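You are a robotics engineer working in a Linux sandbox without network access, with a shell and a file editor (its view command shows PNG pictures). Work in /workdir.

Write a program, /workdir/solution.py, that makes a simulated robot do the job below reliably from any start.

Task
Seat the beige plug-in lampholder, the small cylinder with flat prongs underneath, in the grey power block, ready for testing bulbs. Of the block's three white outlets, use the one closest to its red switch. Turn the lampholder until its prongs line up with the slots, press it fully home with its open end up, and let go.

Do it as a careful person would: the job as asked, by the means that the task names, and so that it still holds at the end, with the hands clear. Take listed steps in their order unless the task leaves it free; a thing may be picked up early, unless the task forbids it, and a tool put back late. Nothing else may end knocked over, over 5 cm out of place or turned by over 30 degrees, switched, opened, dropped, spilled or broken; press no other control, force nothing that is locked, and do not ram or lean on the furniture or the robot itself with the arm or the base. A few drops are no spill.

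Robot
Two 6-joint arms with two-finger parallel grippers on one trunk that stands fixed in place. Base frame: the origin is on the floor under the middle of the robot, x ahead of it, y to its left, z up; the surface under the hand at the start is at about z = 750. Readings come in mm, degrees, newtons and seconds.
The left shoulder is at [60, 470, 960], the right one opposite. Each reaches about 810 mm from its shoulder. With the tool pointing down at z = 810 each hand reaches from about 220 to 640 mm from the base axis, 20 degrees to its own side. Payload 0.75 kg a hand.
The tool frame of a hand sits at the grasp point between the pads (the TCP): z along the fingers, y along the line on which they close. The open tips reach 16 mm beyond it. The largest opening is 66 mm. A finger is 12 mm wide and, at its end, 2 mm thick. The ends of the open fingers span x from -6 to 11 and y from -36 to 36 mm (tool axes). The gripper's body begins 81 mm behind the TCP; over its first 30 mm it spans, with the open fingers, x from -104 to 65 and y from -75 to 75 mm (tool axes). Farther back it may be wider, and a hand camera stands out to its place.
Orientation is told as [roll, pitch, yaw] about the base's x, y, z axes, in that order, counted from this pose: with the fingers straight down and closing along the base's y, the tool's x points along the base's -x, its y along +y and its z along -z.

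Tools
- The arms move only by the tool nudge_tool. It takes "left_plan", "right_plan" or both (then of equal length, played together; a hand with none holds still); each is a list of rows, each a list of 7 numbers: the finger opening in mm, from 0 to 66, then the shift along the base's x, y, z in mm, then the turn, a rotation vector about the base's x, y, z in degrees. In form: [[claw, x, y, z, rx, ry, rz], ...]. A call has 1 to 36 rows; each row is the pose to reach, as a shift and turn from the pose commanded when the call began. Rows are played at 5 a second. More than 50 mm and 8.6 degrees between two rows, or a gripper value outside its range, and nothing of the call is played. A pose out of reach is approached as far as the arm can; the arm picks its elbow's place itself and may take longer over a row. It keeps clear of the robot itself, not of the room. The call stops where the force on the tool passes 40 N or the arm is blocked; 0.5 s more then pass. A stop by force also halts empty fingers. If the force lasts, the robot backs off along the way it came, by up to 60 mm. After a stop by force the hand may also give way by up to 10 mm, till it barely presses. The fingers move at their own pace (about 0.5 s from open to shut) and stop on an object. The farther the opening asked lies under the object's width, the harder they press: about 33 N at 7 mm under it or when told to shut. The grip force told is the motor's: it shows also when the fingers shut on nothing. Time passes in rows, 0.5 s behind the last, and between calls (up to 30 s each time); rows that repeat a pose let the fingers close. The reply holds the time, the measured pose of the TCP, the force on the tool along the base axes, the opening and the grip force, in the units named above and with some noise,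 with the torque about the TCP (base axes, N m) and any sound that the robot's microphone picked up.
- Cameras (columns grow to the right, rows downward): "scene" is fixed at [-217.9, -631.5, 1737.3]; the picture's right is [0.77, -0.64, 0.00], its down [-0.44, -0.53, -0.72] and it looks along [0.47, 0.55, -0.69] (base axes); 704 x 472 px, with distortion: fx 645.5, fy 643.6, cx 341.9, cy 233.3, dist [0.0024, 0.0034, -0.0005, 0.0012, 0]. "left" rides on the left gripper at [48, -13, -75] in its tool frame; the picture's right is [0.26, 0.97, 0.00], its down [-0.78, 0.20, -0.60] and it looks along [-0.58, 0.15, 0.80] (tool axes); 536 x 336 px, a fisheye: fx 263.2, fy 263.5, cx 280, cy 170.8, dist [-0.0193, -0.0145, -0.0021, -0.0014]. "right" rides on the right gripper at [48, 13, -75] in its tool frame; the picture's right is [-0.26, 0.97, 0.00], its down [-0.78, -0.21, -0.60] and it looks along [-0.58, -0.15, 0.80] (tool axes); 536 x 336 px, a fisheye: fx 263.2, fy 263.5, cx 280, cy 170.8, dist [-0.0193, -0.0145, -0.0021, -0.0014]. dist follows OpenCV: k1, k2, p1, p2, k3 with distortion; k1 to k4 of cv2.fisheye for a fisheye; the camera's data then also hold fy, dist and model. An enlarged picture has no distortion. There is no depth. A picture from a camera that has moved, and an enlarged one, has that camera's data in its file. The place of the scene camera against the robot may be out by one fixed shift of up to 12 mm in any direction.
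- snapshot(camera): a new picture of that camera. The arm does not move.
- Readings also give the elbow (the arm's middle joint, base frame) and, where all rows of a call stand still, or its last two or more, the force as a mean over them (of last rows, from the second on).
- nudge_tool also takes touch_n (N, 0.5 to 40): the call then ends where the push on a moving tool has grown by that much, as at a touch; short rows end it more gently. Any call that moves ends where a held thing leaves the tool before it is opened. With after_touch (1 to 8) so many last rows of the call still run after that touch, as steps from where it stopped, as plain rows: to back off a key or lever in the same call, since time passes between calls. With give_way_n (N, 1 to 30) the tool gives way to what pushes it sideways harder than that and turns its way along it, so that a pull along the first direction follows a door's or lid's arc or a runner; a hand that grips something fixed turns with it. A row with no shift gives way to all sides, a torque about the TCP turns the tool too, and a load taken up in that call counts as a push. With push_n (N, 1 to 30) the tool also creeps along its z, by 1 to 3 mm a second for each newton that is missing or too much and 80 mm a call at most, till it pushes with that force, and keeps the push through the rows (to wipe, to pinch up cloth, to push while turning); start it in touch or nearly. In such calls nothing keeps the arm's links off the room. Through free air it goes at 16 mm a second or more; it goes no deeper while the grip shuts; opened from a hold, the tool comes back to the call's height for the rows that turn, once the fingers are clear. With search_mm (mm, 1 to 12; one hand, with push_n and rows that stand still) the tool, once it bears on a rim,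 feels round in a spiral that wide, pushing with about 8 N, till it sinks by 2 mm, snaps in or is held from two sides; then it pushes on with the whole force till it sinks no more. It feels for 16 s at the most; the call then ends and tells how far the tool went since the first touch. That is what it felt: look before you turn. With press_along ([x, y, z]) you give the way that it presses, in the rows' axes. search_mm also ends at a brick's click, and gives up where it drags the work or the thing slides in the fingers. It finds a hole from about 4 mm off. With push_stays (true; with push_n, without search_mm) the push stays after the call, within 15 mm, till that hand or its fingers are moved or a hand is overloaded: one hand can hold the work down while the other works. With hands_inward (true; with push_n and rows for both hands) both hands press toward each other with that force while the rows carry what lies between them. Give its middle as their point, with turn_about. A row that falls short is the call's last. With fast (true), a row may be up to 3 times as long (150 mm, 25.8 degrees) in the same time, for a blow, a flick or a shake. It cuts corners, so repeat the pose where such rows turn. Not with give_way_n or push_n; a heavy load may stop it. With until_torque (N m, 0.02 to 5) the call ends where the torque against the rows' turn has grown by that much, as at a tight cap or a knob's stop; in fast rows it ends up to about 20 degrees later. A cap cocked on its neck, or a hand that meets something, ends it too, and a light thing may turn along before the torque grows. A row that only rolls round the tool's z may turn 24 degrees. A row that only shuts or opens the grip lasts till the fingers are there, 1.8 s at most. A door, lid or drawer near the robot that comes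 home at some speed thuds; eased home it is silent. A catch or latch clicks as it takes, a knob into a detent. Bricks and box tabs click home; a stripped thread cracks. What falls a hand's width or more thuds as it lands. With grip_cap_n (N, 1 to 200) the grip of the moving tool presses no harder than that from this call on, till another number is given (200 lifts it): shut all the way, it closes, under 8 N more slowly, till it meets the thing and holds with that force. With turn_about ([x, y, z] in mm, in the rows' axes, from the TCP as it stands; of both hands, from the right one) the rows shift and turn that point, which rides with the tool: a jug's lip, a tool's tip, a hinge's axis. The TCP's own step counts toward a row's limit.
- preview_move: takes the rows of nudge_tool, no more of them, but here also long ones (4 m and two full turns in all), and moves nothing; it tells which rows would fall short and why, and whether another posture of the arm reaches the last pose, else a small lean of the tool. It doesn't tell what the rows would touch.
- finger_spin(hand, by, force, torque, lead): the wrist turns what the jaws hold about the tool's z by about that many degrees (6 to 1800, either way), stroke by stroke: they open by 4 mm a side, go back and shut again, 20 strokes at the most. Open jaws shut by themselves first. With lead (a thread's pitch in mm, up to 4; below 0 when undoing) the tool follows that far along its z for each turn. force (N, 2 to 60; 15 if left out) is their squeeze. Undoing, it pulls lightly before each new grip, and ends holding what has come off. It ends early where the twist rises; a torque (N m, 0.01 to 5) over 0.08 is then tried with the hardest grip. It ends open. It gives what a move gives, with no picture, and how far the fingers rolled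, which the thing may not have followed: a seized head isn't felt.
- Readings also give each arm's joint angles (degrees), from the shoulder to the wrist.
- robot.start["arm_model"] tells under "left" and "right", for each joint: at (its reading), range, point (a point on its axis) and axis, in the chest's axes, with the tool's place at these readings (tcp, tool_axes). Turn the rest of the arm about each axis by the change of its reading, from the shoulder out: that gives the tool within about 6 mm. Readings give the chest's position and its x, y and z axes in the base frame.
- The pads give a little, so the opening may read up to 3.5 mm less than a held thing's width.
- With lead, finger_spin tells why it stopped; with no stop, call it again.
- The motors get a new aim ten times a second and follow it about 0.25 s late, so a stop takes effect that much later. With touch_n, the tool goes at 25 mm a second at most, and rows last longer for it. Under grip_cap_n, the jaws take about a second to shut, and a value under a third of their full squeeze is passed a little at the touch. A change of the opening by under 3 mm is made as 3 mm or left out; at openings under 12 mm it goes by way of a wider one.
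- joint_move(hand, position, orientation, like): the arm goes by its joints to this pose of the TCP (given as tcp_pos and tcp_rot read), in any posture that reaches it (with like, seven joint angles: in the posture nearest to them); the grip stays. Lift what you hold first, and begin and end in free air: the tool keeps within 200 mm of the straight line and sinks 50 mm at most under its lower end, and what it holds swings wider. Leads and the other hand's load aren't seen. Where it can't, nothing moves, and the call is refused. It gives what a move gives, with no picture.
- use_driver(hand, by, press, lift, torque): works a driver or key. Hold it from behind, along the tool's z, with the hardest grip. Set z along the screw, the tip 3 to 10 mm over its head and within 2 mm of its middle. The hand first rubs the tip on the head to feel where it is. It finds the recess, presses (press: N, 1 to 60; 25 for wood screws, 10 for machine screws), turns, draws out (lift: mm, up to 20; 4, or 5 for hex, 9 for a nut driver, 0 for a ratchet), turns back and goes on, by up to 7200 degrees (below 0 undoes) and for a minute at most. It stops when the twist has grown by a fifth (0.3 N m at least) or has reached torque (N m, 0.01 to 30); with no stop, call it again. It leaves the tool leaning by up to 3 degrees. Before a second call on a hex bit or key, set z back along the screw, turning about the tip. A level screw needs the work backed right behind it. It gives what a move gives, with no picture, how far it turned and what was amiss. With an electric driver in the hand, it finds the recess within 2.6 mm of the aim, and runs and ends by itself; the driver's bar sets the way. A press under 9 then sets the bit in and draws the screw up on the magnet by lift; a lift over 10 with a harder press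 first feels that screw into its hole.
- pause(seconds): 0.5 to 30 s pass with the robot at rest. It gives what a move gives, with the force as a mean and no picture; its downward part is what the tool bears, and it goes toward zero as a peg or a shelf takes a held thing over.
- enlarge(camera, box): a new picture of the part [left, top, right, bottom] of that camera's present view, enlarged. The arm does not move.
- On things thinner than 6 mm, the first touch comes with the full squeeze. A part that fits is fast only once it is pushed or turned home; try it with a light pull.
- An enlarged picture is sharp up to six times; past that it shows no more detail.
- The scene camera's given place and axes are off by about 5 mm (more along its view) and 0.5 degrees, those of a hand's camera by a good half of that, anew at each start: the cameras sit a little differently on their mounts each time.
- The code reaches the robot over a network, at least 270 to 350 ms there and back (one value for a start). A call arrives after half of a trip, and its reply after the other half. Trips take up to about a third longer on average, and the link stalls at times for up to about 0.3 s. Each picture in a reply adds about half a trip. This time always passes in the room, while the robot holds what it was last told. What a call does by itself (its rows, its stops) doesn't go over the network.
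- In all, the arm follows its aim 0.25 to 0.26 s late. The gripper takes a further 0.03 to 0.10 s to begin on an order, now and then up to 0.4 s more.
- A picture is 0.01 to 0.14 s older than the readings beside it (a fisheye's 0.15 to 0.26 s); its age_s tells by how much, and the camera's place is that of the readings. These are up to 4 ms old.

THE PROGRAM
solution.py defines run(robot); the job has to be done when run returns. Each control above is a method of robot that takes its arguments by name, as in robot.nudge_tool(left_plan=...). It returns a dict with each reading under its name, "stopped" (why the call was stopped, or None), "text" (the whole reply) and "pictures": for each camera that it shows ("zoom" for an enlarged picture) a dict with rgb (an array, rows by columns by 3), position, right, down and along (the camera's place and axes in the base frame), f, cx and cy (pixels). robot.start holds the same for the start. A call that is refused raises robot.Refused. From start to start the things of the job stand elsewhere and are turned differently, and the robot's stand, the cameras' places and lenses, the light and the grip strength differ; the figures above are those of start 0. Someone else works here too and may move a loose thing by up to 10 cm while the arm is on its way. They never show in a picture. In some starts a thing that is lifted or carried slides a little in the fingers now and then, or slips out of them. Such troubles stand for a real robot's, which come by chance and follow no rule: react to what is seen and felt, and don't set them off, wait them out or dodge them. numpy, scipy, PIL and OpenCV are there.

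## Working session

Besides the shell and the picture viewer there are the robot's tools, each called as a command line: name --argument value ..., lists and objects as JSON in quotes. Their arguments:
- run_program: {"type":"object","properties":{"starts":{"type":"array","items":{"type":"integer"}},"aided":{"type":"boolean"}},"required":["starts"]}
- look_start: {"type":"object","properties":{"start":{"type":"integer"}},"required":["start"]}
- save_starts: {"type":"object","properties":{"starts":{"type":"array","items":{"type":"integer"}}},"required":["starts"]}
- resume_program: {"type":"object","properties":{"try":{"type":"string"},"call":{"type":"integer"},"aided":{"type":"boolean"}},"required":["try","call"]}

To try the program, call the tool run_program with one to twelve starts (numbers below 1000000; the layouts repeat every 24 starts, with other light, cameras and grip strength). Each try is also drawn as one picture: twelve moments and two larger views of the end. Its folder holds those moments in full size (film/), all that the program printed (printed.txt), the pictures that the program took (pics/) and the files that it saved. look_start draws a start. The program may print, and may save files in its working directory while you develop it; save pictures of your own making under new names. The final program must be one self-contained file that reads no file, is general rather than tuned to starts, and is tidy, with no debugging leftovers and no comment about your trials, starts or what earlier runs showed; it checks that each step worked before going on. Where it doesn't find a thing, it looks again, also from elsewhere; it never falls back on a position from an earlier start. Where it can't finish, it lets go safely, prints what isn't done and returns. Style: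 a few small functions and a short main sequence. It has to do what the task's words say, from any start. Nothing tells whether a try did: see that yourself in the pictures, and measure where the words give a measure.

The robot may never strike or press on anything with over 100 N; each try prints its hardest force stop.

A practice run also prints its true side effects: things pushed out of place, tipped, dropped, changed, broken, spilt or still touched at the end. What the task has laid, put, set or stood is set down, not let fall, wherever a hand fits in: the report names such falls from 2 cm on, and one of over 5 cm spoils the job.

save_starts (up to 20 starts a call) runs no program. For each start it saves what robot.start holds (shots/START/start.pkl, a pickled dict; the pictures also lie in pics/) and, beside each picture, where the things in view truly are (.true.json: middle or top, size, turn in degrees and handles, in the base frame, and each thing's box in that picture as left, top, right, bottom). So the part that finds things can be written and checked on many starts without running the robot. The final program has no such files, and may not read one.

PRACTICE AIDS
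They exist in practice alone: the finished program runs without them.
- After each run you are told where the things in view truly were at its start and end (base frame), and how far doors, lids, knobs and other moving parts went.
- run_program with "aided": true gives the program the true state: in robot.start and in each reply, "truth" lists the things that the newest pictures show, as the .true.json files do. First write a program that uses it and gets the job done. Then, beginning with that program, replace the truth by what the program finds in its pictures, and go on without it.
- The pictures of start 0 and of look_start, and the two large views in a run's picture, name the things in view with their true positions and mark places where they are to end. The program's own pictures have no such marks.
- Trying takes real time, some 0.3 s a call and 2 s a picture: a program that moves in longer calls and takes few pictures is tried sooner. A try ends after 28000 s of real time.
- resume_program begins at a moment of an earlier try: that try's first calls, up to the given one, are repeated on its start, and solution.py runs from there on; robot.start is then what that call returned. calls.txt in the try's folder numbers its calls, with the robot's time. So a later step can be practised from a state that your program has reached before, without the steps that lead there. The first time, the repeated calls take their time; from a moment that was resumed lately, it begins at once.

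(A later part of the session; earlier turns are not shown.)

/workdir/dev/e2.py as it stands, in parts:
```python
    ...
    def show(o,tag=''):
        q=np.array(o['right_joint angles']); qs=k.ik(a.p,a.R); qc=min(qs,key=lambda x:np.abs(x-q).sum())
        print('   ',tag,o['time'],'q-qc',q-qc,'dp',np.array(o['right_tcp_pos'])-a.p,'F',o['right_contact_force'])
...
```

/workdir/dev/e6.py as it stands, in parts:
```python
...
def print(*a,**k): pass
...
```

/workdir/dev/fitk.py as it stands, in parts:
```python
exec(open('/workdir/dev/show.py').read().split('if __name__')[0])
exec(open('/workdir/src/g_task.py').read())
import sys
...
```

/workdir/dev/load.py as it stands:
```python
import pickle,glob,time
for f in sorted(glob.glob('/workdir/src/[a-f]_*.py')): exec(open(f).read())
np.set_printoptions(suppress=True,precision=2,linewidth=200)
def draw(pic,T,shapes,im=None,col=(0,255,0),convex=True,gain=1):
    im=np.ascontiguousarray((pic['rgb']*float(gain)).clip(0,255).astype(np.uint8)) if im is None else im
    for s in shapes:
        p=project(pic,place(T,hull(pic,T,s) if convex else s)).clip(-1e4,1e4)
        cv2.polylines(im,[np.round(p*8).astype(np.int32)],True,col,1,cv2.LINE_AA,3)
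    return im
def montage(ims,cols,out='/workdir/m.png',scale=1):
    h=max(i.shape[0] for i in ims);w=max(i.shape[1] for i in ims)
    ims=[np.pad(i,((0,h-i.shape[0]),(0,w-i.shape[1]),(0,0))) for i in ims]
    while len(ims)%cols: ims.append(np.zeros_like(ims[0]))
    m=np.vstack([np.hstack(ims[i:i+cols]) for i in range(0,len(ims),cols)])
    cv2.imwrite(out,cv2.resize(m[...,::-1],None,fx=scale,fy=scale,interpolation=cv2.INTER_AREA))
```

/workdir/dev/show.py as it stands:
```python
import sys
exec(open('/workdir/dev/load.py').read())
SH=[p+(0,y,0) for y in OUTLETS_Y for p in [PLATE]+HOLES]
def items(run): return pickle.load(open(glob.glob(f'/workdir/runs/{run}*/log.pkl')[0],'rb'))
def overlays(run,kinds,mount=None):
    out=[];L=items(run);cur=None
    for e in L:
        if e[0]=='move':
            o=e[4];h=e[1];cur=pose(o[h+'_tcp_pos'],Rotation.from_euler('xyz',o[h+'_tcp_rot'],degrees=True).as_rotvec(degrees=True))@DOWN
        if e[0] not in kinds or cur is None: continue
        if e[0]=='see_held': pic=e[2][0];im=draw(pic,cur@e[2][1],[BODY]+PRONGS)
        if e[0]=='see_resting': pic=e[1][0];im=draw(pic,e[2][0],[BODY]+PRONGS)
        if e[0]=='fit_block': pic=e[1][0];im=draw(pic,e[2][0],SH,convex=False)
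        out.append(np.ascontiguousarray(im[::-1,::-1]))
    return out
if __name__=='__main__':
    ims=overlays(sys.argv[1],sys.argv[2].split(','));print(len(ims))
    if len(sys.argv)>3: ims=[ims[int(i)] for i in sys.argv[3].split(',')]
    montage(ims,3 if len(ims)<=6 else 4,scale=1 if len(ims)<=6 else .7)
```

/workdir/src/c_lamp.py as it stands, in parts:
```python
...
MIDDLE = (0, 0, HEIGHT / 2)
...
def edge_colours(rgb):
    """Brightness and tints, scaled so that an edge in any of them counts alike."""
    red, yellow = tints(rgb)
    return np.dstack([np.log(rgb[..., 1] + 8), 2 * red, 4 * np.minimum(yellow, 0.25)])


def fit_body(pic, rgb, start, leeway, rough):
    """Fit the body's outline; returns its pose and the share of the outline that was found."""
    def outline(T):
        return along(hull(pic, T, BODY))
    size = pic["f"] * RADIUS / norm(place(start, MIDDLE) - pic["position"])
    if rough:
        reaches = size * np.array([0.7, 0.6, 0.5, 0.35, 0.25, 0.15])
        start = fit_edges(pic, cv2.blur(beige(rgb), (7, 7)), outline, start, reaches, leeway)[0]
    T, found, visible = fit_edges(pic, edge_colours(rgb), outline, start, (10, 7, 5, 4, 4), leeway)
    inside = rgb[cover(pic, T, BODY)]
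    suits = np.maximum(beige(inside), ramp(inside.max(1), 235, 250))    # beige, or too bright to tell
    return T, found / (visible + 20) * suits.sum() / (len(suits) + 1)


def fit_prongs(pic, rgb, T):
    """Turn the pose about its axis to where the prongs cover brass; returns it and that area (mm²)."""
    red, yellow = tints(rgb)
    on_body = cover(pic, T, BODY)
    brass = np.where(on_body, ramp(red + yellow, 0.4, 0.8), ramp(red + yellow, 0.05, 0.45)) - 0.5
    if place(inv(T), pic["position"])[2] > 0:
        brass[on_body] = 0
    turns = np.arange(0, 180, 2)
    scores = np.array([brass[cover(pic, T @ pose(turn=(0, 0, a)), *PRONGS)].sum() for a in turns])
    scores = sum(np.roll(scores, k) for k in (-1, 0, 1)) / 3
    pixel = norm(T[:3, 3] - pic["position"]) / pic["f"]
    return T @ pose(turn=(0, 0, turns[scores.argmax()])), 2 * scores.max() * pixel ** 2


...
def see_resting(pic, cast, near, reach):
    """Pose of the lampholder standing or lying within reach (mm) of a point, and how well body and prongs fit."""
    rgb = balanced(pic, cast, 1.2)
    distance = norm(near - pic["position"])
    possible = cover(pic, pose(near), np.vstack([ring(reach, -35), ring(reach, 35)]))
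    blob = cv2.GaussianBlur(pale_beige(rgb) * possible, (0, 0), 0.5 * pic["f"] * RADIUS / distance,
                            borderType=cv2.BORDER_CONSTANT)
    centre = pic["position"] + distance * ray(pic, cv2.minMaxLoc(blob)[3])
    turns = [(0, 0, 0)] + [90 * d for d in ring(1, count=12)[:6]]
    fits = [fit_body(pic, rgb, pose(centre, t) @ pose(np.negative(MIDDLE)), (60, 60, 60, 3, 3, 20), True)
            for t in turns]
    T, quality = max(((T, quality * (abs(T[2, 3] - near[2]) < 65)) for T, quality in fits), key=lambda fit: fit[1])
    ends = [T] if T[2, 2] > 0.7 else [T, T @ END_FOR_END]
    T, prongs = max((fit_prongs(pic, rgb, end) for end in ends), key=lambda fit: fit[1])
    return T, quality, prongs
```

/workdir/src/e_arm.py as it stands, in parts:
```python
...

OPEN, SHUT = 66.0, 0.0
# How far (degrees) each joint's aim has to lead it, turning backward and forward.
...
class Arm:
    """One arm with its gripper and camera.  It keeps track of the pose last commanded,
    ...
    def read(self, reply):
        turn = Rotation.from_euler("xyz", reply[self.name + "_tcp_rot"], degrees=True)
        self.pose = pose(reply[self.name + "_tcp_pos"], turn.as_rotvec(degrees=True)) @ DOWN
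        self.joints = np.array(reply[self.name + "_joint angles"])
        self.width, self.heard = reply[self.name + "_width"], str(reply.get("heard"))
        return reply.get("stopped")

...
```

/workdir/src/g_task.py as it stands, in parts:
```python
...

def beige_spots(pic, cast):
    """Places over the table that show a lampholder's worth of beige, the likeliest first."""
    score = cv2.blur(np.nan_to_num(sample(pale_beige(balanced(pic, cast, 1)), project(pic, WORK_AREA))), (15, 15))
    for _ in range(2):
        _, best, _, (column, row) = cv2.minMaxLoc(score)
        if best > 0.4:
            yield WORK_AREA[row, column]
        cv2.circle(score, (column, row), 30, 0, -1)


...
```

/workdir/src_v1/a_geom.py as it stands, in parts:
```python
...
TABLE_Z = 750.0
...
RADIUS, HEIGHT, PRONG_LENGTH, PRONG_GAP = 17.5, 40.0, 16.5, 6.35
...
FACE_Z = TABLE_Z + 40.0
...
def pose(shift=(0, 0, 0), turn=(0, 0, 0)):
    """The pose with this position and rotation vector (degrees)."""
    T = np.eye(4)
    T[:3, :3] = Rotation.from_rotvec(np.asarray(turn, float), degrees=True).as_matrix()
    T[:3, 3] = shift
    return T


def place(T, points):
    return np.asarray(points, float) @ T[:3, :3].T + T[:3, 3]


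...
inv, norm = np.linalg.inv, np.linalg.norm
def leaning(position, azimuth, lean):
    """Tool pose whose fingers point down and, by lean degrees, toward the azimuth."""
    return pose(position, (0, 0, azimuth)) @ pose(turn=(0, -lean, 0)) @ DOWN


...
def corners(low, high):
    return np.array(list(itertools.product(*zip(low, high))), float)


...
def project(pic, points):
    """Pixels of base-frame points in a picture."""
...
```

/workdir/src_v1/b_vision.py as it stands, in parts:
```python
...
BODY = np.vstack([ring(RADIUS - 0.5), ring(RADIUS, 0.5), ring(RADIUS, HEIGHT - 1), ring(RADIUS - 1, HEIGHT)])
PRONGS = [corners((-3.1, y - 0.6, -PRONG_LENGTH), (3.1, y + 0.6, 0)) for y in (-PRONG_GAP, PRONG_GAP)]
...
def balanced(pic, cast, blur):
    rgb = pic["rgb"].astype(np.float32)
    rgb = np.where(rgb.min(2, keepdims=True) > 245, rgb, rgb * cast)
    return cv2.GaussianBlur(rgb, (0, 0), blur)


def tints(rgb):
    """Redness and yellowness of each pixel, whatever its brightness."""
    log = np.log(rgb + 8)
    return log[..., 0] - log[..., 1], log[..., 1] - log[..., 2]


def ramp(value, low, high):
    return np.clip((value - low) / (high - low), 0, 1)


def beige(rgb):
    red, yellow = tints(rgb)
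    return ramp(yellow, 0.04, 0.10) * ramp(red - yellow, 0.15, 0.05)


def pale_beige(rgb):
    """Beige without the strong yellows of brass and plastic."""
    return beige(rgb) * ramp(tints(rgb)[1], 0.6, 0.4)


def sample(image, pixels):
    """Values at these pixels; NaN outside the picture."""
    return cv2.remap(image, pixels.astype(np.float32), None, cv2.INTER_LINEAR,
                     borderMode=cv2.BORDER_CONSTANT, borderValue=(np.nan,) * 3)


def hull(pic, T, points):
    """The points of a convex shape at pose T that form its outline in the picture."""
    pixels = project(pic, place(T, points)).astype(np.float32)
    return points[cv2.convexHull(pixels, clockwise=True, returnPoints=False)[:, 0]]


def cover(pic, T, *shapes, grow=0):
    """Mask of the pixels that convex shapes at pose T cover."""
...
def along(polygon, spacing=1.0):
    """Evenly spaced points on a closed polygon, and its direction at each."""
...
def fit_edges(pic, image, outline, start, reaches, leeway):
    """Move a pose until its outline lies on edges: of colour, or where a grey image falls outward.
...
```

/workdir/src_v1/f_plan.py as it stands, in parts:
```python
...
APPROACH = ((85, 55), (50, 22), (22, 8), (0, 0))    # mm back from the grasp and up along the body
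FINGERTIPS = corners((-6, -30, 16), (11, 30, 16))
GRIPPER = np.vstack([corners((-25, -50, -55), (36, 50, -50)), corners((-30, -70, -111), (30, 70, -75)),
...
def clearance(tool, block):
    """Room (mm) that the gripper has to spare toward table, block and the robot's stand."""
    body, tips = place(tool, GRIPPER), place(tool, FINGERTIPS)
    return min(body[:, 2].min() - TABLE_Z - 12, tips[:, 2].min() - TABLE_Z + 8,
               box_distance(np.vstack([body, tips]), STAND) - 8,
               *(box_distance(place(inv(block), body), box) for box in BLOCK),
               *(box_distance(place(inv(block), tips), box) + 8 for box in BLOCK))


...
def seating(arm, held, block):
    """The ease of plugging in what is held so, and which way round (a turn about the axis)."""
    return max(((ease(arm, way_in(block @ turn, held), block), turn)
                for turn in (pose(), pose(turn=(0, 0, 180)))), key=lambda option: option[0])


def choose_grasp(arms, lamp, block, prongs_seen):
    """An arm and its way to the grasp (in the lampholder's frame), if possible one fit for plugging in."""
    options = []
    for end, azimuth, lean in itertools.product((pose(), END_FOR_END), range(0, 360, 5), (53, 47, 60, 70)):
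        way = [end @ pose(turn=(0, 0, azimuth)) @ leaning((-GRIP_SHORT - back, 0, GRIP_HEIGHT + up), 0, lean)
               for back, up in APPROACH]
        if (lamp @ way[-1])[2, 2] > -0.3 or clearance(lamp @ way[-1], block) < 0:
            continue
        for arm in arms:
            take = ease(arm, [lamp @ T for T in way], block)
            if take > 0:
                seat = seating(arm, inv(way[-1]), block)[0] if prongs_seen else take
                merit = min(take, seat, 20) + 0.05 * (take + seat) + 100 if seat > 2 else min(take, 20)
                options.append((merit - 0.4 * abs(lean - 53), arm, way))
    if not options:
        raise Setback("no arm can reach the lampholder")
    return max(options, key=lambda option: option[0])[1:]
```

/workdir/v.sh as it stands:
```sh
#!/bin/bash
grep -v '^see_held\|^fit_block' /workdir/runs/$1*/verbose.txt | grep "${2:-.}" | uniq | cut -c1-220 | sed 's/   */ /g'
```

```bash
cd /workdir; ./v.sh 022_start2 | sed -n '28,75p' | cut -c1-190
```

```text
see_resting [[225.3 41. 776. ] z[ 4. 1. 100.] yaw169] 0.81 62.38 truth ([229.0, 37.0, 778.0], 173.0, 0)
 27 nudge r 41.1 step [ 66. -20.4 9. -7.4 0.1 -0. -0.1] -> [230.0, 39.6, 802.4] [2.6, -48.8, 154.8] F [15.3, 20.6, -8.2] w 66.0 
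see_resting [[224.5 40.6 775.1] z[ 4. 1. 100.] yaw169] 0.83 60.22 truth ([229.0, 37.0, 778.0], 173.0, 0)
 29 nudge r 43.8 step [0. 0. 0. 0. 0. 0. 0.] -> [229.8, 39.6, 802.9] [2.5, -48.8, 154.9] F [9.7, 13.8, -1.4] w 33.1 
 30 nudge r 45.8 step [ 0. 0. 0. 70. 0. 0. 0.] -> [229.9, 41.5, 868.5] [3.2, -49.2, 154.2] F [-1.5, -2.7, -7.9] w 33.1 
take right
 32 nudge r 48.0 step [ 0. 0. 0. 46.5 0. 0. 0. ] -> [231.6, 44.5, 914.0] [3.2, -49.2, 154.1] F [-1.3, -3.3, -8.7] w 33.1 
 33 joint r 50.0 step None -> [478.0, -160.6, 894.2] [2.6, -45.1, 73.0] F [16.6, 7.2, -5.3] w 33.1 
 34 nudge r 51.7 step [ 0. 2.6 -0.6 -42.6 0.5 -0.3 -0.5] -> [482.3, -160.4, 869.4] [0.4, -46.9, 73.8] F [4.1, 1.9, 4.9] w 33.1 
 37 nudge r 55.4 step [ 0. 3.4 1.6 53.9 0.8 -2.7 0.6] -> [481.9, -162.0, 899.9] [0.2, -46.9, 74.2] F [-3.1, -0.3, -8.5] w 33.1 
 40 nudge r 59.6 step [ 0. 54.1 47.5 -61.3 2. 4.3 1.5] -> [538.7, -115.9, 856.2] [4.8, -48.4, 71.8] F [-17.3, -7.9, 2.5] w 33.1 
REL tips [ -4.9 -20.5 14. ] rot [ 1.1 -0.2 1. ] lag [ 0.1 -0.4 -0.5 0.8 0.1 -0.6] ([535.0, -116.0, 833.0], 92.0, 0)
carry_to_outlet [[545.7 -90.5 798.5] z[ 4. -3. 100.] yaw87]
 42 nudge r 61.7 step [ 0. 7.7 12.5 -3.7 -1.4 6.4 -0.6] -> [546.4, -103.9, 851.8] [12.6, -45.1, 65.5] F [-18.7, -9.1, 2.6] w 33.1 
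REL tips [-1.6 -9.1 9.8] rot [ 0. 6.1 -0.5] lag [ 0.2 -0.4 -0.9 0.1 0.2 0.3] ([541.0, -105.0, 829.0], 91.0, 6)
 44 nudge r 63.7 step [ 0. 0.2 4.4 -5.8 0.2 -0.3 0.4] -> [545.5, -98.6, 846.7] [12.7, -45.3, 66.0] F [-11.8, -5.8, 4.6] w 33.1 
REL tips [-2.9 -4.1 4.9] rot [-0. 6. 0.5] lag [ 0.1 -0.4 -0.7 0.3 -0.2 -0.1] ([540.0, -99.0, 824.0], 92.0, 6)
 46 nudge r 71.1 step [ 0. -2.5 2.9 -16.2 -0.6 1. -0.3] -> [548.6, -93.1, 836.2] [12.8, -45.6, 65.2] F [18.8, 7.8, 4.5] w 33.1 
REL tips [ 0. 0.6 -5.4] rot [-1.5 5.9 -3.8] lag [ 0.1 -0.5 0.1 -0.6 0.3 0.5] ([543.0, -94.0, 813.0], 91.0, 7)
DEPTH [ 0. 0.6 -5.4] rot [-1.5 5.9 -3.8] ([543.0, -94.0, 813.0], 91.0, 7)
slide_in [[546.3 -90.5 797.4] z[ 4. -3. 100.] yaw87]
DEPTH [ 0. 0.6 -5.4] rot [-1.5 5.9 -3.8] ([543.0, -94.0, 813.0], 91.0, 7)
 48 nudge r 74.1 step [ 0. -2.8 -3.4 -5.9 1.5 -6. 3.1] -> [544.7, -93.6, 832.0] [6.2, -49.0, 73.1] F [15.1, 6.6, 6.4] w 33.1 
DEPTH [-0.5 0.7 -9.2] rot [ 1.1 1.1 -1.9] ([540.0, -94.0, 809.0], 94.0, 2)
 50 nudge r 76.9 step [ 0. -8.8 3.5 -25.4 -2.5 0.2 3. ] -> [544.0, -93.0, 831.2] [4.0, -48.4, 76.4] F [-15.7, -10.6, 20.3] w 33.1 
DEPTH [-0.5 0.9 -9.9] rot [ 0.5 -0.1 -0.3] ([540.0, -94.0, 808.0], 96.0, 2)
 52 nudge r 79.8 step [ 0. -5. -3.1 -12.9 -1.5 0.8 0.6] -> [543.8, -92.6, 829.4] [3.2, -47.9, 77.6] F [-8.5, -6.2, 23.1] w 33.1 
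DEPTH [ -0.7 1. -10.2] rot [ 0.6 -0.6 0.2] ([540.0, -94.0, 808.0], 95.0, 3)
 54 nudge r 82.7 step [ 0. -4.1 -0.8 -9.6 -1.5 0.9 0.4] -> [542.9, -92.1, 828.3] [2.9, -46.8, 78.2] F [-16.3, -10.0, 27.0] w 33.1 
DEPTH [ -0.7 0.4 -11. ] rot [-0.9 -1.5 -2.3] ([539.0, -94.0, 808.0], 95.0, 3)
 56 nudge r 85.6 step [ 0. -1.5 -2.4 -6.2 0.1 1.2 2.8] -> [543.4, -92.6, 828.2] [4.1, -47.0, 79.3] F [-16.9, -10.6, 29.9] w 33.1 
DEPTH [ -0.8 0.4 -11.3] rot [-0.8 -0.5 0.9] ([540.0, -94.0, 808.0], 97.0, 2)
 58 nudge r 88.5 step [ 0. -6.3 -3. -9.8 -0.9 0.7 -1.1] -> [542.8, -93.5, 822.4] [2.8, -47.1, 79.9] F [16.9, 7.7, 29.8] w 33.3 HEARD snap
DEPTH [ -0.6 -0.3 -15.8] rot [-0.3 -1.5 2.2] ([539.0, -95.0, 803.0], 96.0, 2)
 60 nudge r 91.2 step [ 0. -3.9 0.9 -4.9 -1. 0.6 -1.2] -> [543.3, -93.4, 821.3] [4.0, -46.7, 77.7] F [0.9, 0.1, -0.2] w 33.4 stopped in row 7 (right hand): the force on the tool passed its l
press_home SETBACK stopped in row 7 (right hand): the force on the tool passed its limit at 40 N (the readings are from after the stop); the commanded pose is now the measured one
plug_in SETBACK stopped in row 7 (right hand): the force on the tool passed its limit at 40 N (the readings are from after the stop); the commanded pose is now the measured one
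 61 nudge r 92.7 step [ 0. 0. 0. 93.7 0. 0. 0. ] -> [541.7, -95.9, 824.9] [6.3, -44.3, 76.0] F [7.3, 1.6, 2.1] w 33.8 stopped in row 4 (right hand): the force on the tool passed its limit at
carry_to_outlet SETBACK stopped in row 4 (right hand): the force on the tool passed its limit at 40 N (the readings are from after the stop); the commanded pose is now the measured one
plug_in SETBACK stopped in row 4 (right hand): the force on the tool passed its limit at 40 N (the readings are from after the stop); the commanded pose is now the measured one
 62 nudge r 94.3 step [ 0. 0. 0. 90.1 0. 0. 0. ] -> [540.6, -96.8, 827.2] [7.0, -42.7, 75.6] F [10.3, 6.0, -0.1] w 34.5 stopped in row 4 (right hand): the force on the tool passed its limit 
lay_down SETBACK stopped in row 4 (right hand): the force on the tool passed its limit at 44 N (the readings are from after the stop); the commanded pose is now the measured one
 63 nudge r 95.9 step [ 0. 0. 0. 87.8 0. 0. 0. ] -> [541.0, -97.4, 832.8] [7.4, -41.0, 75.9] F [11.2, 4.6, 2.0] w 34.4 stopped in row 4 (right hand): the force on the tool passed its limit a
carry_to_outlet SETBACK stopped in row 4 (right hand): the force on the tool passed its limit at 42 N (the readings are from after the stop); the commanded pose is now the measured one
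plug_in SETBACK stopped in row 4 (right hand): the force on the tool passed its limit at 42 N (the readings are from after the stop); the commanded pose is now the measured one
 64 nudge r 97.6 step [ 0. 0. 0. 82.2 0. 0. 0. ] -> [540.0, -97.6, 842.4] [9.1, -39.0, 75.1] F [12.4, 5.2, 2.0] w 34.6 stopped in row 5 (right hand): the force on the tool passed its limit a
carry_to_outlet SETBACK stopped in row 5 (right hand): the force on the tool passed its limit at 40 N (the readings are from after the stop); the commanded pose is now the measured one
plug_in SETBACK stopped in row 5 (right hand): the force on the tool passed its limit at 40 N (the readings are from after the stop); the commanded pose is now the measured one
```

```bash
cd /workdir; ./v.sh 022_start4 'choose\|SETB\|stopped\|take\|joint' | cut -c1-200; ./v.sh 022_start4 | tail -12 | cut -c1-200; tail -12 runs/022_start4/calls.txt | cut -c1-100
```

```text
 1 joint l 1.5 step None -> [351.5, 328.5, 1021.4] [0.2, 1.7, -19.8] F [12.6, -6.5, 5.5] w 66.1 
 2 joint r 2.9 step None -> [328.6, -81.3, 1004.2] [-1.0, 15.4, 14.6] F [-17.9, -20.4, -8.1] w 66.1 
 4 joint r 5.5 step None -> [328.8, -80.5, 1004.6] [-0.9, 15.5, 14.6] F [-15.3, -18.0, -7.2] w 66.1 
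 7 joint r 8.8 step None -> [351.9, -327.6, 1020.5] [-0.2, 1.9, 20.1] F [14.4, 7.9, 4.1] w 66.1 
 8 joint l 10.6 step None -> [330.6, 112.5, 1003.4] [0.4, 15.3, -14.9] F [-15.7, 17.1, -8.7] w 66.1 
choose_grasp left [[357.8 76.2 794.5] z[-30. -74. -60.] yaw-22] False take 23.92 seat -7.47
 12 joint l 16.1 step None -> [386.4, 155.6, 898.1] [-4.1, -52.4, -108.8] F [16.0, -7.2, -5.3] w 66.1 
take SETBACK the lampholder is no longer where it was
 20 joint l 28.4 step None -> [348.7, 329.1, 1016.2] [0.0, 2.2, -20.5] F [0.9, -1.4, -7.6] w 66.1 
 21 joint r 30.4 step None -> [331.0, -82.8, 1003.7] [-0.6, 15.7, 14.6] F [-16.5, -21.4, -8.2] w 66.1 
 24 joint r 33.7 step None -> [351.0, -327.5, 1020.2] [-0.2, 1.8, 20.0] F [14.3, 7.6, 3.8] w 66.1 
 25 joint l 35.5 step None -> [330.5, 112.5, 1004.2] [0.5, 15.5, -14.7] F [-14.1, 16.8, -8.6] w 66.1 
choose_grasp left [[336.1 173.4 771.2] z[ 36. -57. -74.] yaw-122] True take 2.17 seat 6.73
 29 joint l 40.4 step None -> [304.1, 228.3, 907.7] [26.1, 32.6, 162.8] F [11.1, -8.4, -1.3] w 66.1 
 37 nudge l 50.5 step [ 66. 0.4 -12.7 -21.4 -1.4 -2.1 1.2] -> [318.3, 164.8, 775.2] [27.7, 34.8, 162.9] F [-0.8, 0.6, 0.7] w 65.8 stopped in row 3 (left hand): the force on the tool passed its limit a
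take SETBACK stopped in row 3 (left hand): the force on the tool passed its limit at 40 N (the readings are from after the stop); the commanded pose is now the measured one
 40 joint l 56.6 step None -> [349.0, 329.3, 1016.3] [0.0, 2.2, -19.9] F [-1.4, -0.1, -9.7] w 66.1 
 41 joint r 58.7 step None -> [330.5, -82.1, 1003.9] [-0.6, 15.5, 14.9] F [-16.0, -21.1, -8.0] w 66.1 
 44 joint r 61.9 step None -> [351.5, -328.1, 1020.9] [0.2, 1.9, 19.9] F [14.6, 8.1, 5.3] w 66.1 
 45 joint l 63.8 step None -> [330.6, 113.0, 1003.7] [0.5, 15.4, -14.9] F [-14.0, 16.7, -6.9] w 66.1 
 49 joint l 67.6 step None -> [351.0, 327.9, 1021.7] [0.1, 2.0, -20.0] F [13.7, -6.6, 6.1] w 66.1 
 50 joint r 69.1 step None -> [280.4, -173.2, 1006.0] [-0.4, 25.3, 30.0] F [-11.7, -14.8, -5.1] w 66.1 
 54 joint r 72.7 step None -> [351.3, -327.3, 1020.6] [-0.2, 2.2, 20.2] F [14.5, 8.1, 4.0] w 66.1 
 55 joint l 74.1 step None -> [280.3, 193.1, 1005.4] [0.4, 25.3, -29.6] F [-11.4, 12.8, -5.8] w 66.1 
choose_grasp left [[335.9 176.4 771.2] z[ 36. -56. -75.] yaw-122] True take 2.58 seat 6.73
 58 joint l 78.3 step None -> [303.9, 230.8, 907.6] [25.2, 32.9, 162.0] F [10.8, -7.6, -1.5] w 66.1 
take left
see_resting [[339.7 149.3 768.5] z[-82. 57. 2.] yaw-89] 0.84 103.55 truth ([340.0, 160.0, 768.0], 150.0, 90)
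 64 nudge l 86.1 step [ 66. 5.4 -18.2 -25.9 0. 0.2 -0.1] -> [317.0, 177.0, 793.1] [25.5, 32.6, 160.3] F [-7.1, 7.8, 8.1] w 66.1 
see_resting [[339.7 147.8 769.4] z[-83. 56. -1.] yaw132] 0.80 103.96 truth ([340.0, 160.0, 768.0], 150.0, 90)
 66 nudge l 88.4 step [ 66. 0.6 -12.7 -20.8 -1.3 -1.9 0.9] -> [317.8, 164.2, 774.8] [26.3, 35.0, 161.9] F [-7.7, 9.7, 12.2] w 65.8 
see_resting [[338.8 145.6 769.6] z[-83. 56. -2.] yaw142] 0.78 85.08 truth ([340.0, 160.0, 768.0], 150.0, 90)
 68 nudge l 90.3 step [66. -1.2 -1.9 -0.7 0. -0.2 -0.3] -> [318.1, 163.5, 774.8] [26.3, 35.2, 162.1] F [-9.2, 15.7, 17.4] w 66.1 
 69 nudge l 91.5 step [66. -0.6 -0.7 -0.6 0.1 -0.1 -0.4] -> [318.2, 162.5, 774.8] [26.4, 35.4, 161.8] F [-7.8, 12.0, 18.0] w 66.1 
 70 nudge l 92.8 step [66. -1.5 2. -2.7 0.9 0.4 -0. ] -> [318.1, 162.6, 774.5] [26.1, 35.5, 161.1] F [-11.7, 14.8, 19.0] w 65.8 
 71 nudge l 94.6 step [0. 0. 0. 0. 0. 0. 0.] -> [315.8, 161.7, 770.9] [25.9, 34.9, 161.0] F [-5.3, 6.2, 8.6] w 34.3 
 72 nudge l 96.6 step [ 0. 0. 0. 70. 0. 0. 0.] -> [314.6, 162.4, 830.2] [25.0, 33.7, 160.3] F [6.2, -3.0, -9.8] w 34.3 
take left
 74 nudge l 99.1 step [ 0. 0. 0. 84.8 0. 0. 0. ] -> [313.6, 162.7, 912.0] [24.7, 33.3, 160.2] F [-2.6, -1.0, -8.1] w 34.3 
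63 84.0 s enlarge
64 86.1 s nudge_tool
65 86.5 s enlarge
66 88.4 s nudge_tool
67 88.7 s enlarge
68 90.3 s nudge_tool
69 91.5 s nudge_tool
70 92.8 s nudge_tool
71 94.6 s nudge_tool
72 96.6 s nudge_tool
73 96.9 s enlarge
74 99.1 s nudge_tool
```

```bash
cd /workdir; ./v.sh 022_start1 'choose\|SETB\|stopped\|take\|see_rest\|lay' | sed 's/truth.*//' | cut -c1-130 | sed -n '1,24p'; ./v.sh 022_start1 | tail -9 | cut -c1-170; python3 - <<'E'
exec(open('dev/show.py').read().split('if __name__')[0])
ims=overlays('022_start1',['see_resting']);print(len(ims));montage(ims[5:20],5,scale=.55)
E
```

```text
see_resting [[228.8 -60.4 723.7] z[ 2. -2. 100.] yaw91] 0.48 0.00 
see_resting [[577.4 106.1 786.8] z[85. 53. -0.] yaw-58] 0.12 76.87 
see_resting [[758. 296.9 777.8] z[-96. -27. 0.] yaw-75] 0.38 0.00 
see_resting [[ 186.2 -111.3 718.5] z[ -1. -0. 100.] yaw116] 0.41 0.00 
see_resting [[552.7 114.3 770.6] z[28. 96. 0.] yaw164] 0.21 11.16 
see_resting [[ 509.1 -100.8 783.9] z[-39. -92. -0.] yaw157] 0.05 -46.30 
see_resting [[527.6 155.7 769. ] z[-53. 85. -0.] yaw-148] 0.11 72.72 
see_resting [[ 497.4 -115.5 775.5] z[-90. -44. 0.] yaw-64] 0.06 -137.94 
see_resting [[242.8 -63.5 758.6] z[ -2. 4. 100.] yaw88] 0.82 0.00 
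choose_grasp right [[246.1 -65.7 794.5] z[-68. 43. -60.] yaw-122] False take 22.33 seat 2.67
see_resting [[222.9 -57.7 764.6] z[ 2. 3. 100.] yaw-123] 0.73 -11.25 
see_resting [[220.3 -56.1 763.4] z[ 2. 5. 100.] yaw-148] 0.77 13.60 
see_resting [[220.1 -53.7 763.9] z[ 2. 4. 100.] yaw-149] 0.77 20.78 
choose_grasp right [[224. -54.3 794.5] z[-86. 14. -50.] yaw-99] True take 7.73 seat 9.82
see_resting [[186.9 -68.7 777.2] z[20. 98. -4.] yaw161] 0.51 -73.67 
see_resting [[222.7 -57.7 758. ] z[ 1. 6. 100.] yaw-103] 0.38 -39.33 
take SETBACK the lampholder is no longer where it was
see_resting [[216.8 -45.3 715.8] z[ 5. -100. 0.] yaw-177] 0.31 -89.50 
see_resting [[563.1 98.8 799.6] z[82. 57. -0.] yaw-54] 0.11 213.47 
see_resting [[759.4 300.5 776.8] z[-96. -27. -0.] yaw-75] 0.39 0.00 
see_resting [[ 187.8 -108.6 763.6] z[38. 93. 2.] yaw158] 0.41 -61.53 
see_resting [[547.9 107.7 775. ] z[23. 97. 1.] yaw166] 0.21 6.26 
see_resting [[ 509.2 -100.7 782.4] z[-40. -92. -0.] yaw157] 0.05 -46.11 
see_resting [[533.5 156.8 759.8] z[-66. 75. 0.] yaw-138] 0.11 55.37 
 228 nudge r 312.4 step [66. -3.4 -4.4 -6.8 1. -1.5 -1.8] -> [322.3, -7.7, 776.9] [-28.9, 35.0, -155.1] F [-0.4, -3.0, 16.6] w 65.4 
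 229 nudge r 313.7 step [66. -1.2 -2.8 -4.3 -1.1 0.1 -0.1] -> [322.3, -7.6, 776.7] [-28.5, 35.5, -155.1] F [2.3, 1.7, 14.8] w 65.3 
 230 nudge r 315.1 step [66. -2.1 -1.2 -3.1 -0.4 0.3 0.1] -> [321.6, -8.2, 776.5] [-27.9, 35.6, -153.6] F [-0.4, -3.6, 16.3] w 65.3 
 231 nudge r 316.9 step [0. 0. 0. 0. 0. 0. 0.] -> [325.7, -13.3, 770.9] [-28.1, 34.4, -155.9] F [4.9, -0.9, 14.5] w 33.8 
 232 nudge r 319.1 step [ 0. 0. 0. 70. 0. 0. 0.] -> [307.7, -19.5, 805.5] [-25.7, 30.6, -153.6] F [5.6, 9.7, -9.9] w 33.8 
take right
 234 nudge r 321.6 step [ 0. 0. 0. 109.5 0. 0. 0. ] -> [308.5, -21.0, 876.5] [-25.6, 30.4, -153.2] F [-1.6, -1.1, -9.3] w 33.8 
 236 nudge r 323.0 step [ 0. 0. 0. 38.5 0. 0. 0. ] -> [309.4, -22.3, 887.2] [-26.1, 30.4, -153.2] F [-1.4, -0.5, -9.3] w 33.8 
 238 nudge r 324.6 step [ 0. 0. 0. 27.8 0. 0. 0. ] -> [310.6, -23.4, 900.6] [-26.7, 30.8, -152.9] F [-1.6, 1.9, -8.0] w 33.8 
82
```

View /workdir/m.png

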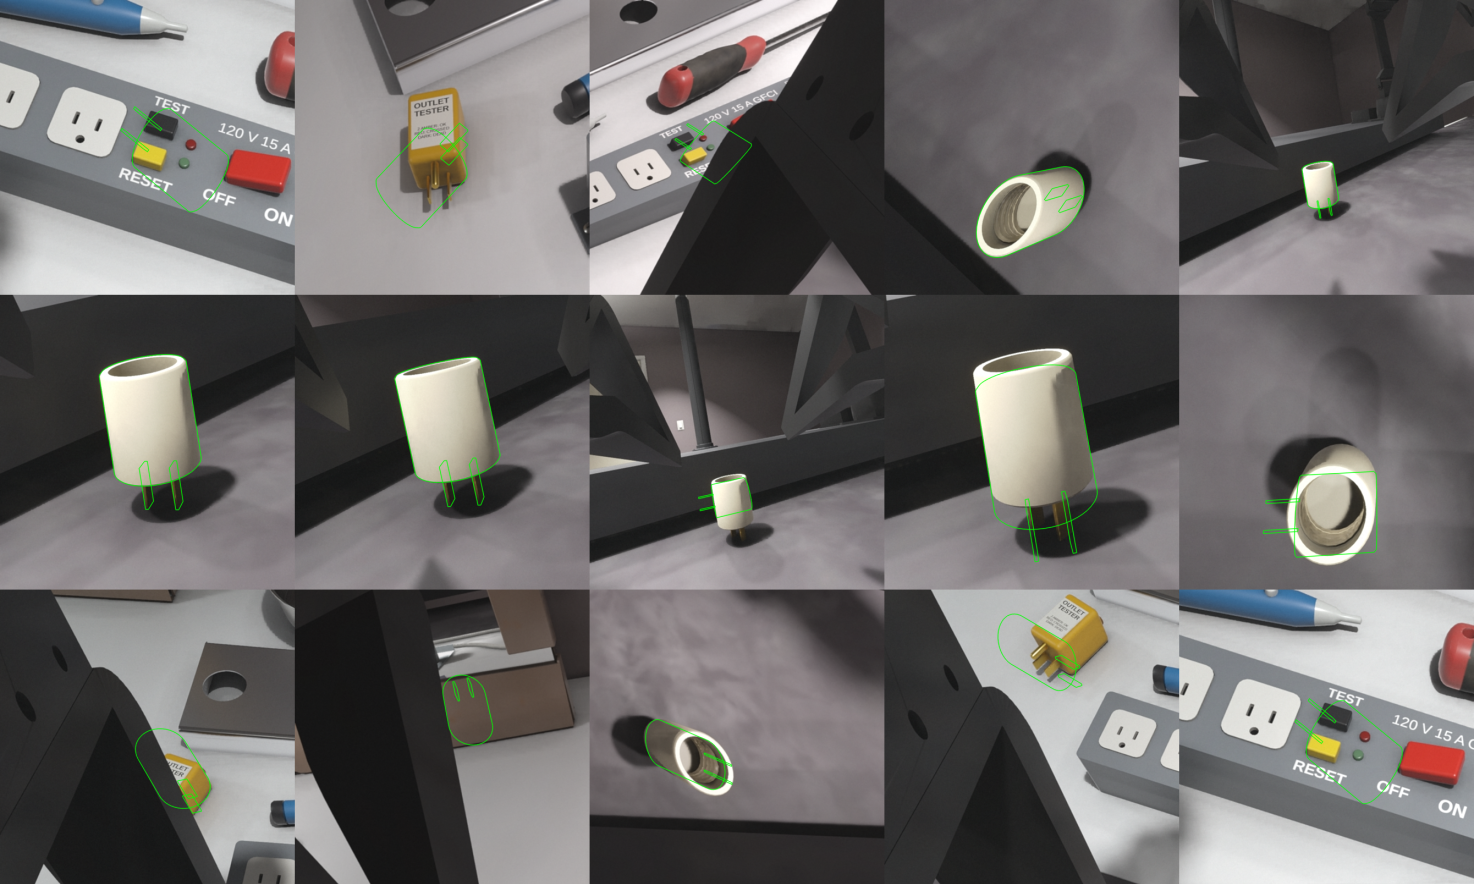

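```bash
cd /workdir; cat > dev/mkset.py <<'E'
exec(open('/workdir/dev/load.py').read())
import os
S=[]
for f in sorted(glob.glob('/workdir/runs/0*/log.pkl')):
    run=f.split('/')[-2]
    if int(run[:3])<13: continue
    try: L=pickle.load(open(f,'rb'))
    except Exception as e: continue
    for i,e in enumerate(L):
        if e[0]=='see_resting' and e[3]:
            a=e[1];S.append(dict(run=run,i=i,pic=a[0],cast=a[1],near=a[2],reach=a[3] if len(a)>3 else (110 if a[0]['f']<520 and norm(a[2]-a[0]['position'])>140 else 55),truth=e[3],old=e[2]))
pickle.dump(S,open('/workdir/set_rest.pkl','wb'));print(len(S))
E
python3 dev/mkset.py; python3 - <<'E'
exec(open('/workdir/dev/load.py').read())
S=[s for s in pickle.load(open('set_rest.pkl','rb')) if s['run']=='022_start1']
ims=[]
for k in (0,3,12,13,14):
    s=S[k];rgb=balanced(s['pic'],s['cast'],1.2)
    ims+=[s['pic']['rgb'][::-1,::-1],np.dstack([(pale_beige(rgb)*255).astype(np.uint8)]*3)[::-1,::-1]]
print(S[13]['cast'],S[13]['pic']['rgb'][::-1,::-1][250,190:370:15].tolist())
montage(ims[0::2]+ims[1::2],5,scale=.5)
E
```

```text
214
[0.99 1.   1.  ] [[243, 235, 215], [239, 231, 211], [231, 224, 205], [222, 217, 198], [213, 208, 188], [206, 200, 178], [197, 190, 168], [186, 177, 156], [164, 155, 137], [116, 109, 96], [112, 105, 93], [108, 102, 90]]
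```

View /workdir/m.png

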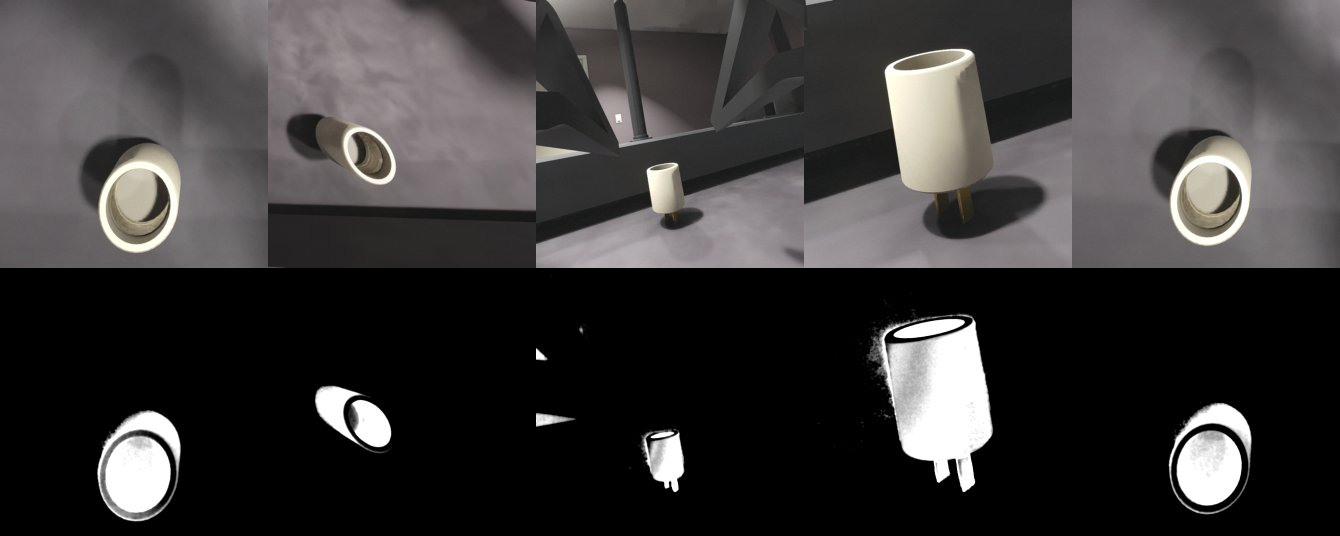

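```bash
cd /workdir; python3 - <<'E'
s=open('src/b_vision.py').read()
old=s[s.index('def beige'):s.index('def sample')]
new='''def beige(rgb):
    """How beige each pixel is.  Glare next to beige counts too; the yellows of brass and plastic do not."""
    red, yellow = tints(rgb)
    tint = ramp(yellow, 0.04, 0.10) * ramp(yellow, 0.6, 0.4) * ramp(red - yellow, 0.15, 0.05)
    return np.maximum(tint, ramp(rgb.max(2), 230, 245) * ramp(cv2.blur(tint, (41, 41)), 0.1, 0.25))


'''
s=s.replace(old,new)
open('src/b_vision.py','w').write(s)
s=open('src/c_lamp.py').read()
old=s[s.index('def fit_body'):s.index('def fit_prongs')]
new='''def fit_body(pic, rgb, start, leeway, rough):
    """Fit the body's outline; returns its pose and how well (0 to 1) edges and colour suit it."""
    def outline(T):
        return along(hull(pic, T, BODY))
    colour = beige(rgb)
    size = pic["f"] * RADIUS / norm(place(start, MIDDLE) - pic["position"])
    if rough:
        reaches = size * np.array([0.7, 0.6, 0.5, 0.35, 0.25, 0.15])
        start = fit_edges(pic, cv2.blur(colour, (7, 7)), outline, start, reaches, leeway)[0]
    T, found, visible = fit_edges(pic, edge_colours(rgb), outline, start, (10, 7, 5, 4, 4), leeway)
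    inside = cover(pic, T, BODY)
    return T, found / (visible + 20) * colour[inside].sum() / (inside.sum() + 1)


'''
s=s.replace(old,new).replace('pale_beige','beige')
open('src/c_lamp.py','w').write(s)
s=open('src/g_task.py').read().replace('pale_beige','beige');open('src/g_task.py','w').write(s)
E
cat > dev/evrest.py <<'E'
exec(open('/workdir/dev/load.py').read())
import sys
from multiprocessing import Pool
cv2.setNumThreads(1)
S=pickle.load(open('/workdir/set_rest.pkl','rb'))
def one(k):
    s=S[k];return see_resting(s['pic'],s['cast'],s['near'],s['reach'])
def verdict(s,r):
    T,q,p=r;c,yaw,tilt=s['truth'];c=np.array(c);pic=s['pic'];px=project(pic,c)
    there=norm((c-s['near'])[:2])<s['reach']+25 and (px>40).all() and (px<496).all()
    if not there: return 'FALSE' if q>0.4 and norm(place(T,(0,0,12))-c)>45 else 'absent'
    if q<0.4: return 'MISS'
    if (T[2,2]>0.7)!=(tilt<45) or norm(place(T,(0,0,12))-c)>50: return 'WRONG'
    return 'ok' if q>0.55 else 'WEAK'
if __name__=='__main__':
    t=time.time();R=Pool(2).map(one,range(len(S)));V=[verdict(s,r) for s,r in zip(S,R)]
    from collections import Counter
    print(Counter(V),time.time()-t,'q ok',np.percentile([r[1] for r,v in zip(R,V) if v=='ok'],[5,25,50]),'q absent max',sorted([round(r[1],2) for r,v in zip(R,V) if v=='absent'])[-5:])
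    bad=[k for k,v in enumerate(V) if v.isupper()]
    print([(k,S[k]['run'],V[k],round(R[k][1],2)) for k in bad])
    pickle.dump(R,open('/workdir/res_rest.pkl','wb'))
    if bad: montage([np.ascontiguousarray(draw(S[k]['pic'],R[k][0],[BODY]+PRONGS)[::-1,::-1]) for k in bad[:18]],6,scale=.45)
E
python3 dev/evrest.py
```

```text
Counter({'ok': 148, 'absent': 44, 'WEAK': 10, 'MISS': 9, 'WRONG': 2, 'FALSE': 1}) 43.849241971969604 q ok [0.6  0.73 0.78] q absent max [np.float64(0.37), np.float64(0.38), np.float64(0.39), np.float64(0.39), np.float64(0.4)]
[(11, '015_start19', 'WEAK', np.float64(0.54)), (37, '016_start1', 'WEAK', np.float64(0.54)), (40, '016_start19', 'WEAK', np.float64(0.53)), (51, '016_start2', 'FALSE', np.float64(0.54)), (52, '016_start2', 'MISS', np.float64(0.23)), (53, '016_start2', 'MISS', np.float64(0.19)), (66, '022_start1', 'MISS', np.float64(0.32)), (80, '022_start1', 'MISS', np.float64(0.33)), (94, '022_start1', 'MISS', np.float64(0.39)), (108, '022_start1', 'MISS', np.float64(0.3)), (122, '022_start1', 'MISS', np.float64(0.32)), (156, '022_start2', 'WEAK', np.float64(0.48)), (160, '022_start2', 'WEAK', np.float64(0.54)), (165, '022_start2', 'WRONG', np.float64(0.43)), (167, '022_start2', 'WRONG', np.float64(0.46)), (169, '022_start2', 'WEAK', np.float64(0.54)), (177, '022_start2', 'WEAK', np.float64(0.54)), (179, '022_start2', 'WEAK', np.float64(0.54)), (187, '022_start2', 'WEAK', np.float64(0.49)), (188, '022_start2', 'WEAK', np.float64(0.55)), (189, '022_start2', 'MISS', np.float64(0.39)), (207, '022_start4', 'MISS', np.float64(0.12))]
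```

View /workdir/m.png

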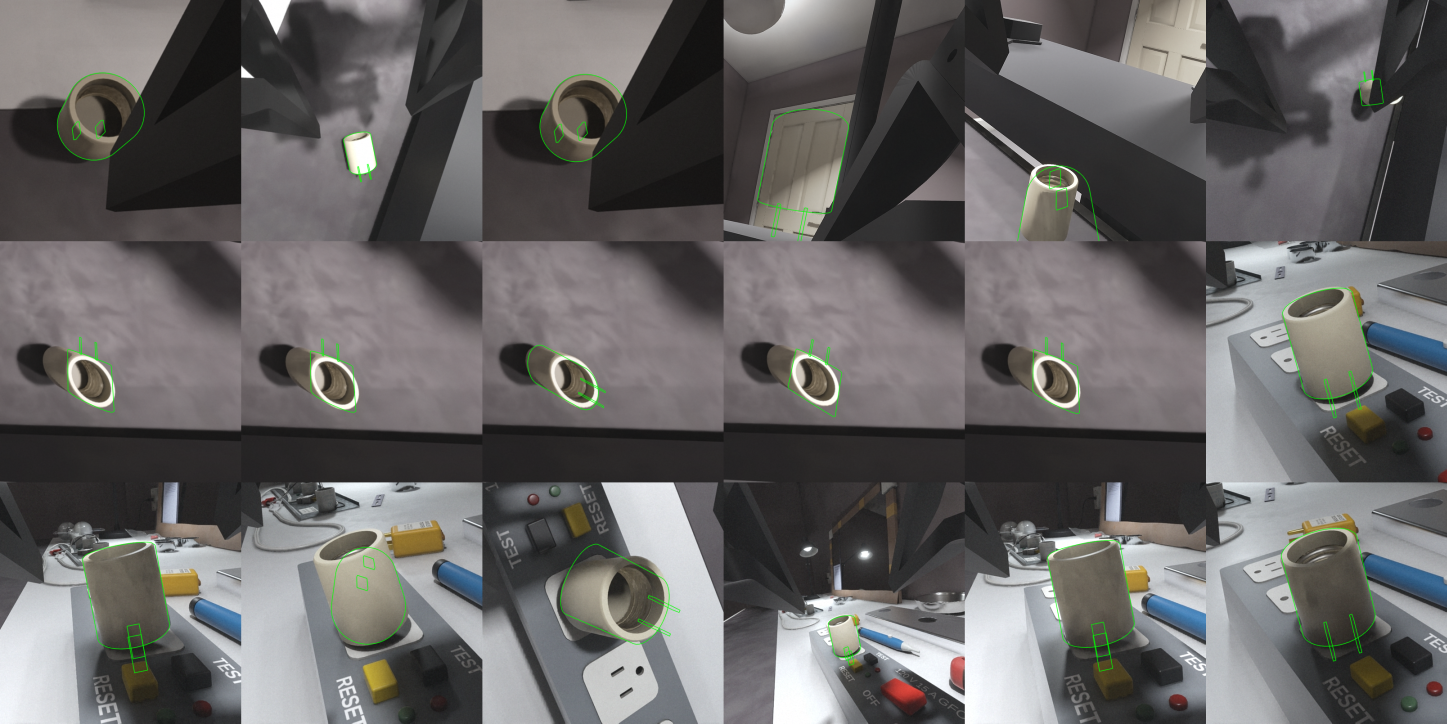

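```bash
cd /workdir; sed -i 's/near\[2\]) < 65/near[2]) < 90/' src/c_lamp.py; python3 - <<'E'
s=open('src/f_plan.py').read()
s=s.replace("FINGERTIPS = corners((-6, -30, 16), (11, 30, 16))","FINGERTIPS = corners((-6, -AJAR / 2 - 3, 16), (11, AJAR / 2 + 3, 16))")
s=s.replace("tips[:, 2].min() - TABLE_Z + 8,","4 * (tips[:, 2].min() - TABLE_Z + 2),")
s=s.replace("(53, 47, 60, 70)):","(53, 47, 60, 70, 90)):")
open('src/f_plan.py','w').write(s)
s=open('src/e_arm.py').read()
s=s.replace("OPEN, SHUT = 66.0, 0.0","OPEN, AJAR, SHUT = 66.0, 49.0, 0.0")
open('src/e_arm.py','w').write(s)
E
cat > dev/plan0.py <<'E'
exec(open('/workdir/dev/load.py').read());exec(open('/workdir/src/g_task.py').read())
class R: pass
def arms_of(k):
    r=R();r.start=pickle.load(open(f'/workdir/shots/{k}/start.pkl','rb'));return [Arm(r,h) for h in ('left','right')]
BL=[pose((x,y,FACE_Z)) for x in (490,540) for y in (-95,-45,5)]
E
python3 - <<'E'
exec(open('/workdir/dev/plan0.py').read())
A=arms_of(7)
print('az      ',' '.join(f'{a:3d}' for a in range(-90,90,10)))
for b in BL:
  for arm in A:
    print(b[:2,3].astype(int),arm.name[0],' '.join(f'{max(-9,max(seating(arm,inv(leaning((0,0,28),az,l)@pose((0,0,-4))),b)[0] for l in (47,53,60))):3.0f}' for az in range(-90,90,10)))
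E
```

```text
az       -90 -80 -70 -60 -50 -40 -30 -20 -10   0  10  20  30  40  50  60  70  80
[490 -95] l  -0   5   9   5   6   9   7   2  -5  -9  -9  -9  -9  -9  -9  -9  -2  -2
[490 -95] r  20  19  15   9   1   7  13  12  11  11  12  14  17  12  12  14  20  20
[490 -45] l   8  13  12   5  -0   8  14  12   8   2  -9  -9  -9  -9  -9  -9  -2   2
[490 -45] r  19  15   9   2  -9  -9   3  10  11  11  12  14  15  11  11  10  16  20
[490   5] l  15  18  15  10   6   8  12  12  11  11   7  -1  -9  -9  -9  -9   3  10
[490   5] r  14   9   1  -9  -9  -9  -9  -6   5  10  12  14  14   7   5  10  13  17
[540 -95] l  -9  -2  -0   3  -1   3  -0  -6  -9  -9  -9  -9  -9  -9  -9  -9  -2  -2
[540 -95] r  15  10   3  -9  -9  -3   6  12  11  11  12  14  11   9  12  15  20  19
[540 -45] l  -3   4   8   8   2   8  10   7   2  -8  -9  -9  -9  -9  -9  -9  -2  -2
[540 -45] r  11   4  -2  -9  -9  -9  -9   2   9  11  12  14   9   5   7  11  18  15
[540   5] l   5  11  14  10   2   2  11  12  11   7  -1  -9  -9  -9  -9  -9  -2  -2
[540   5] r   4  -2  -2  -9  -9  -9  -9  -9  -5   4  10  13  12   3   1  10  13  10
```

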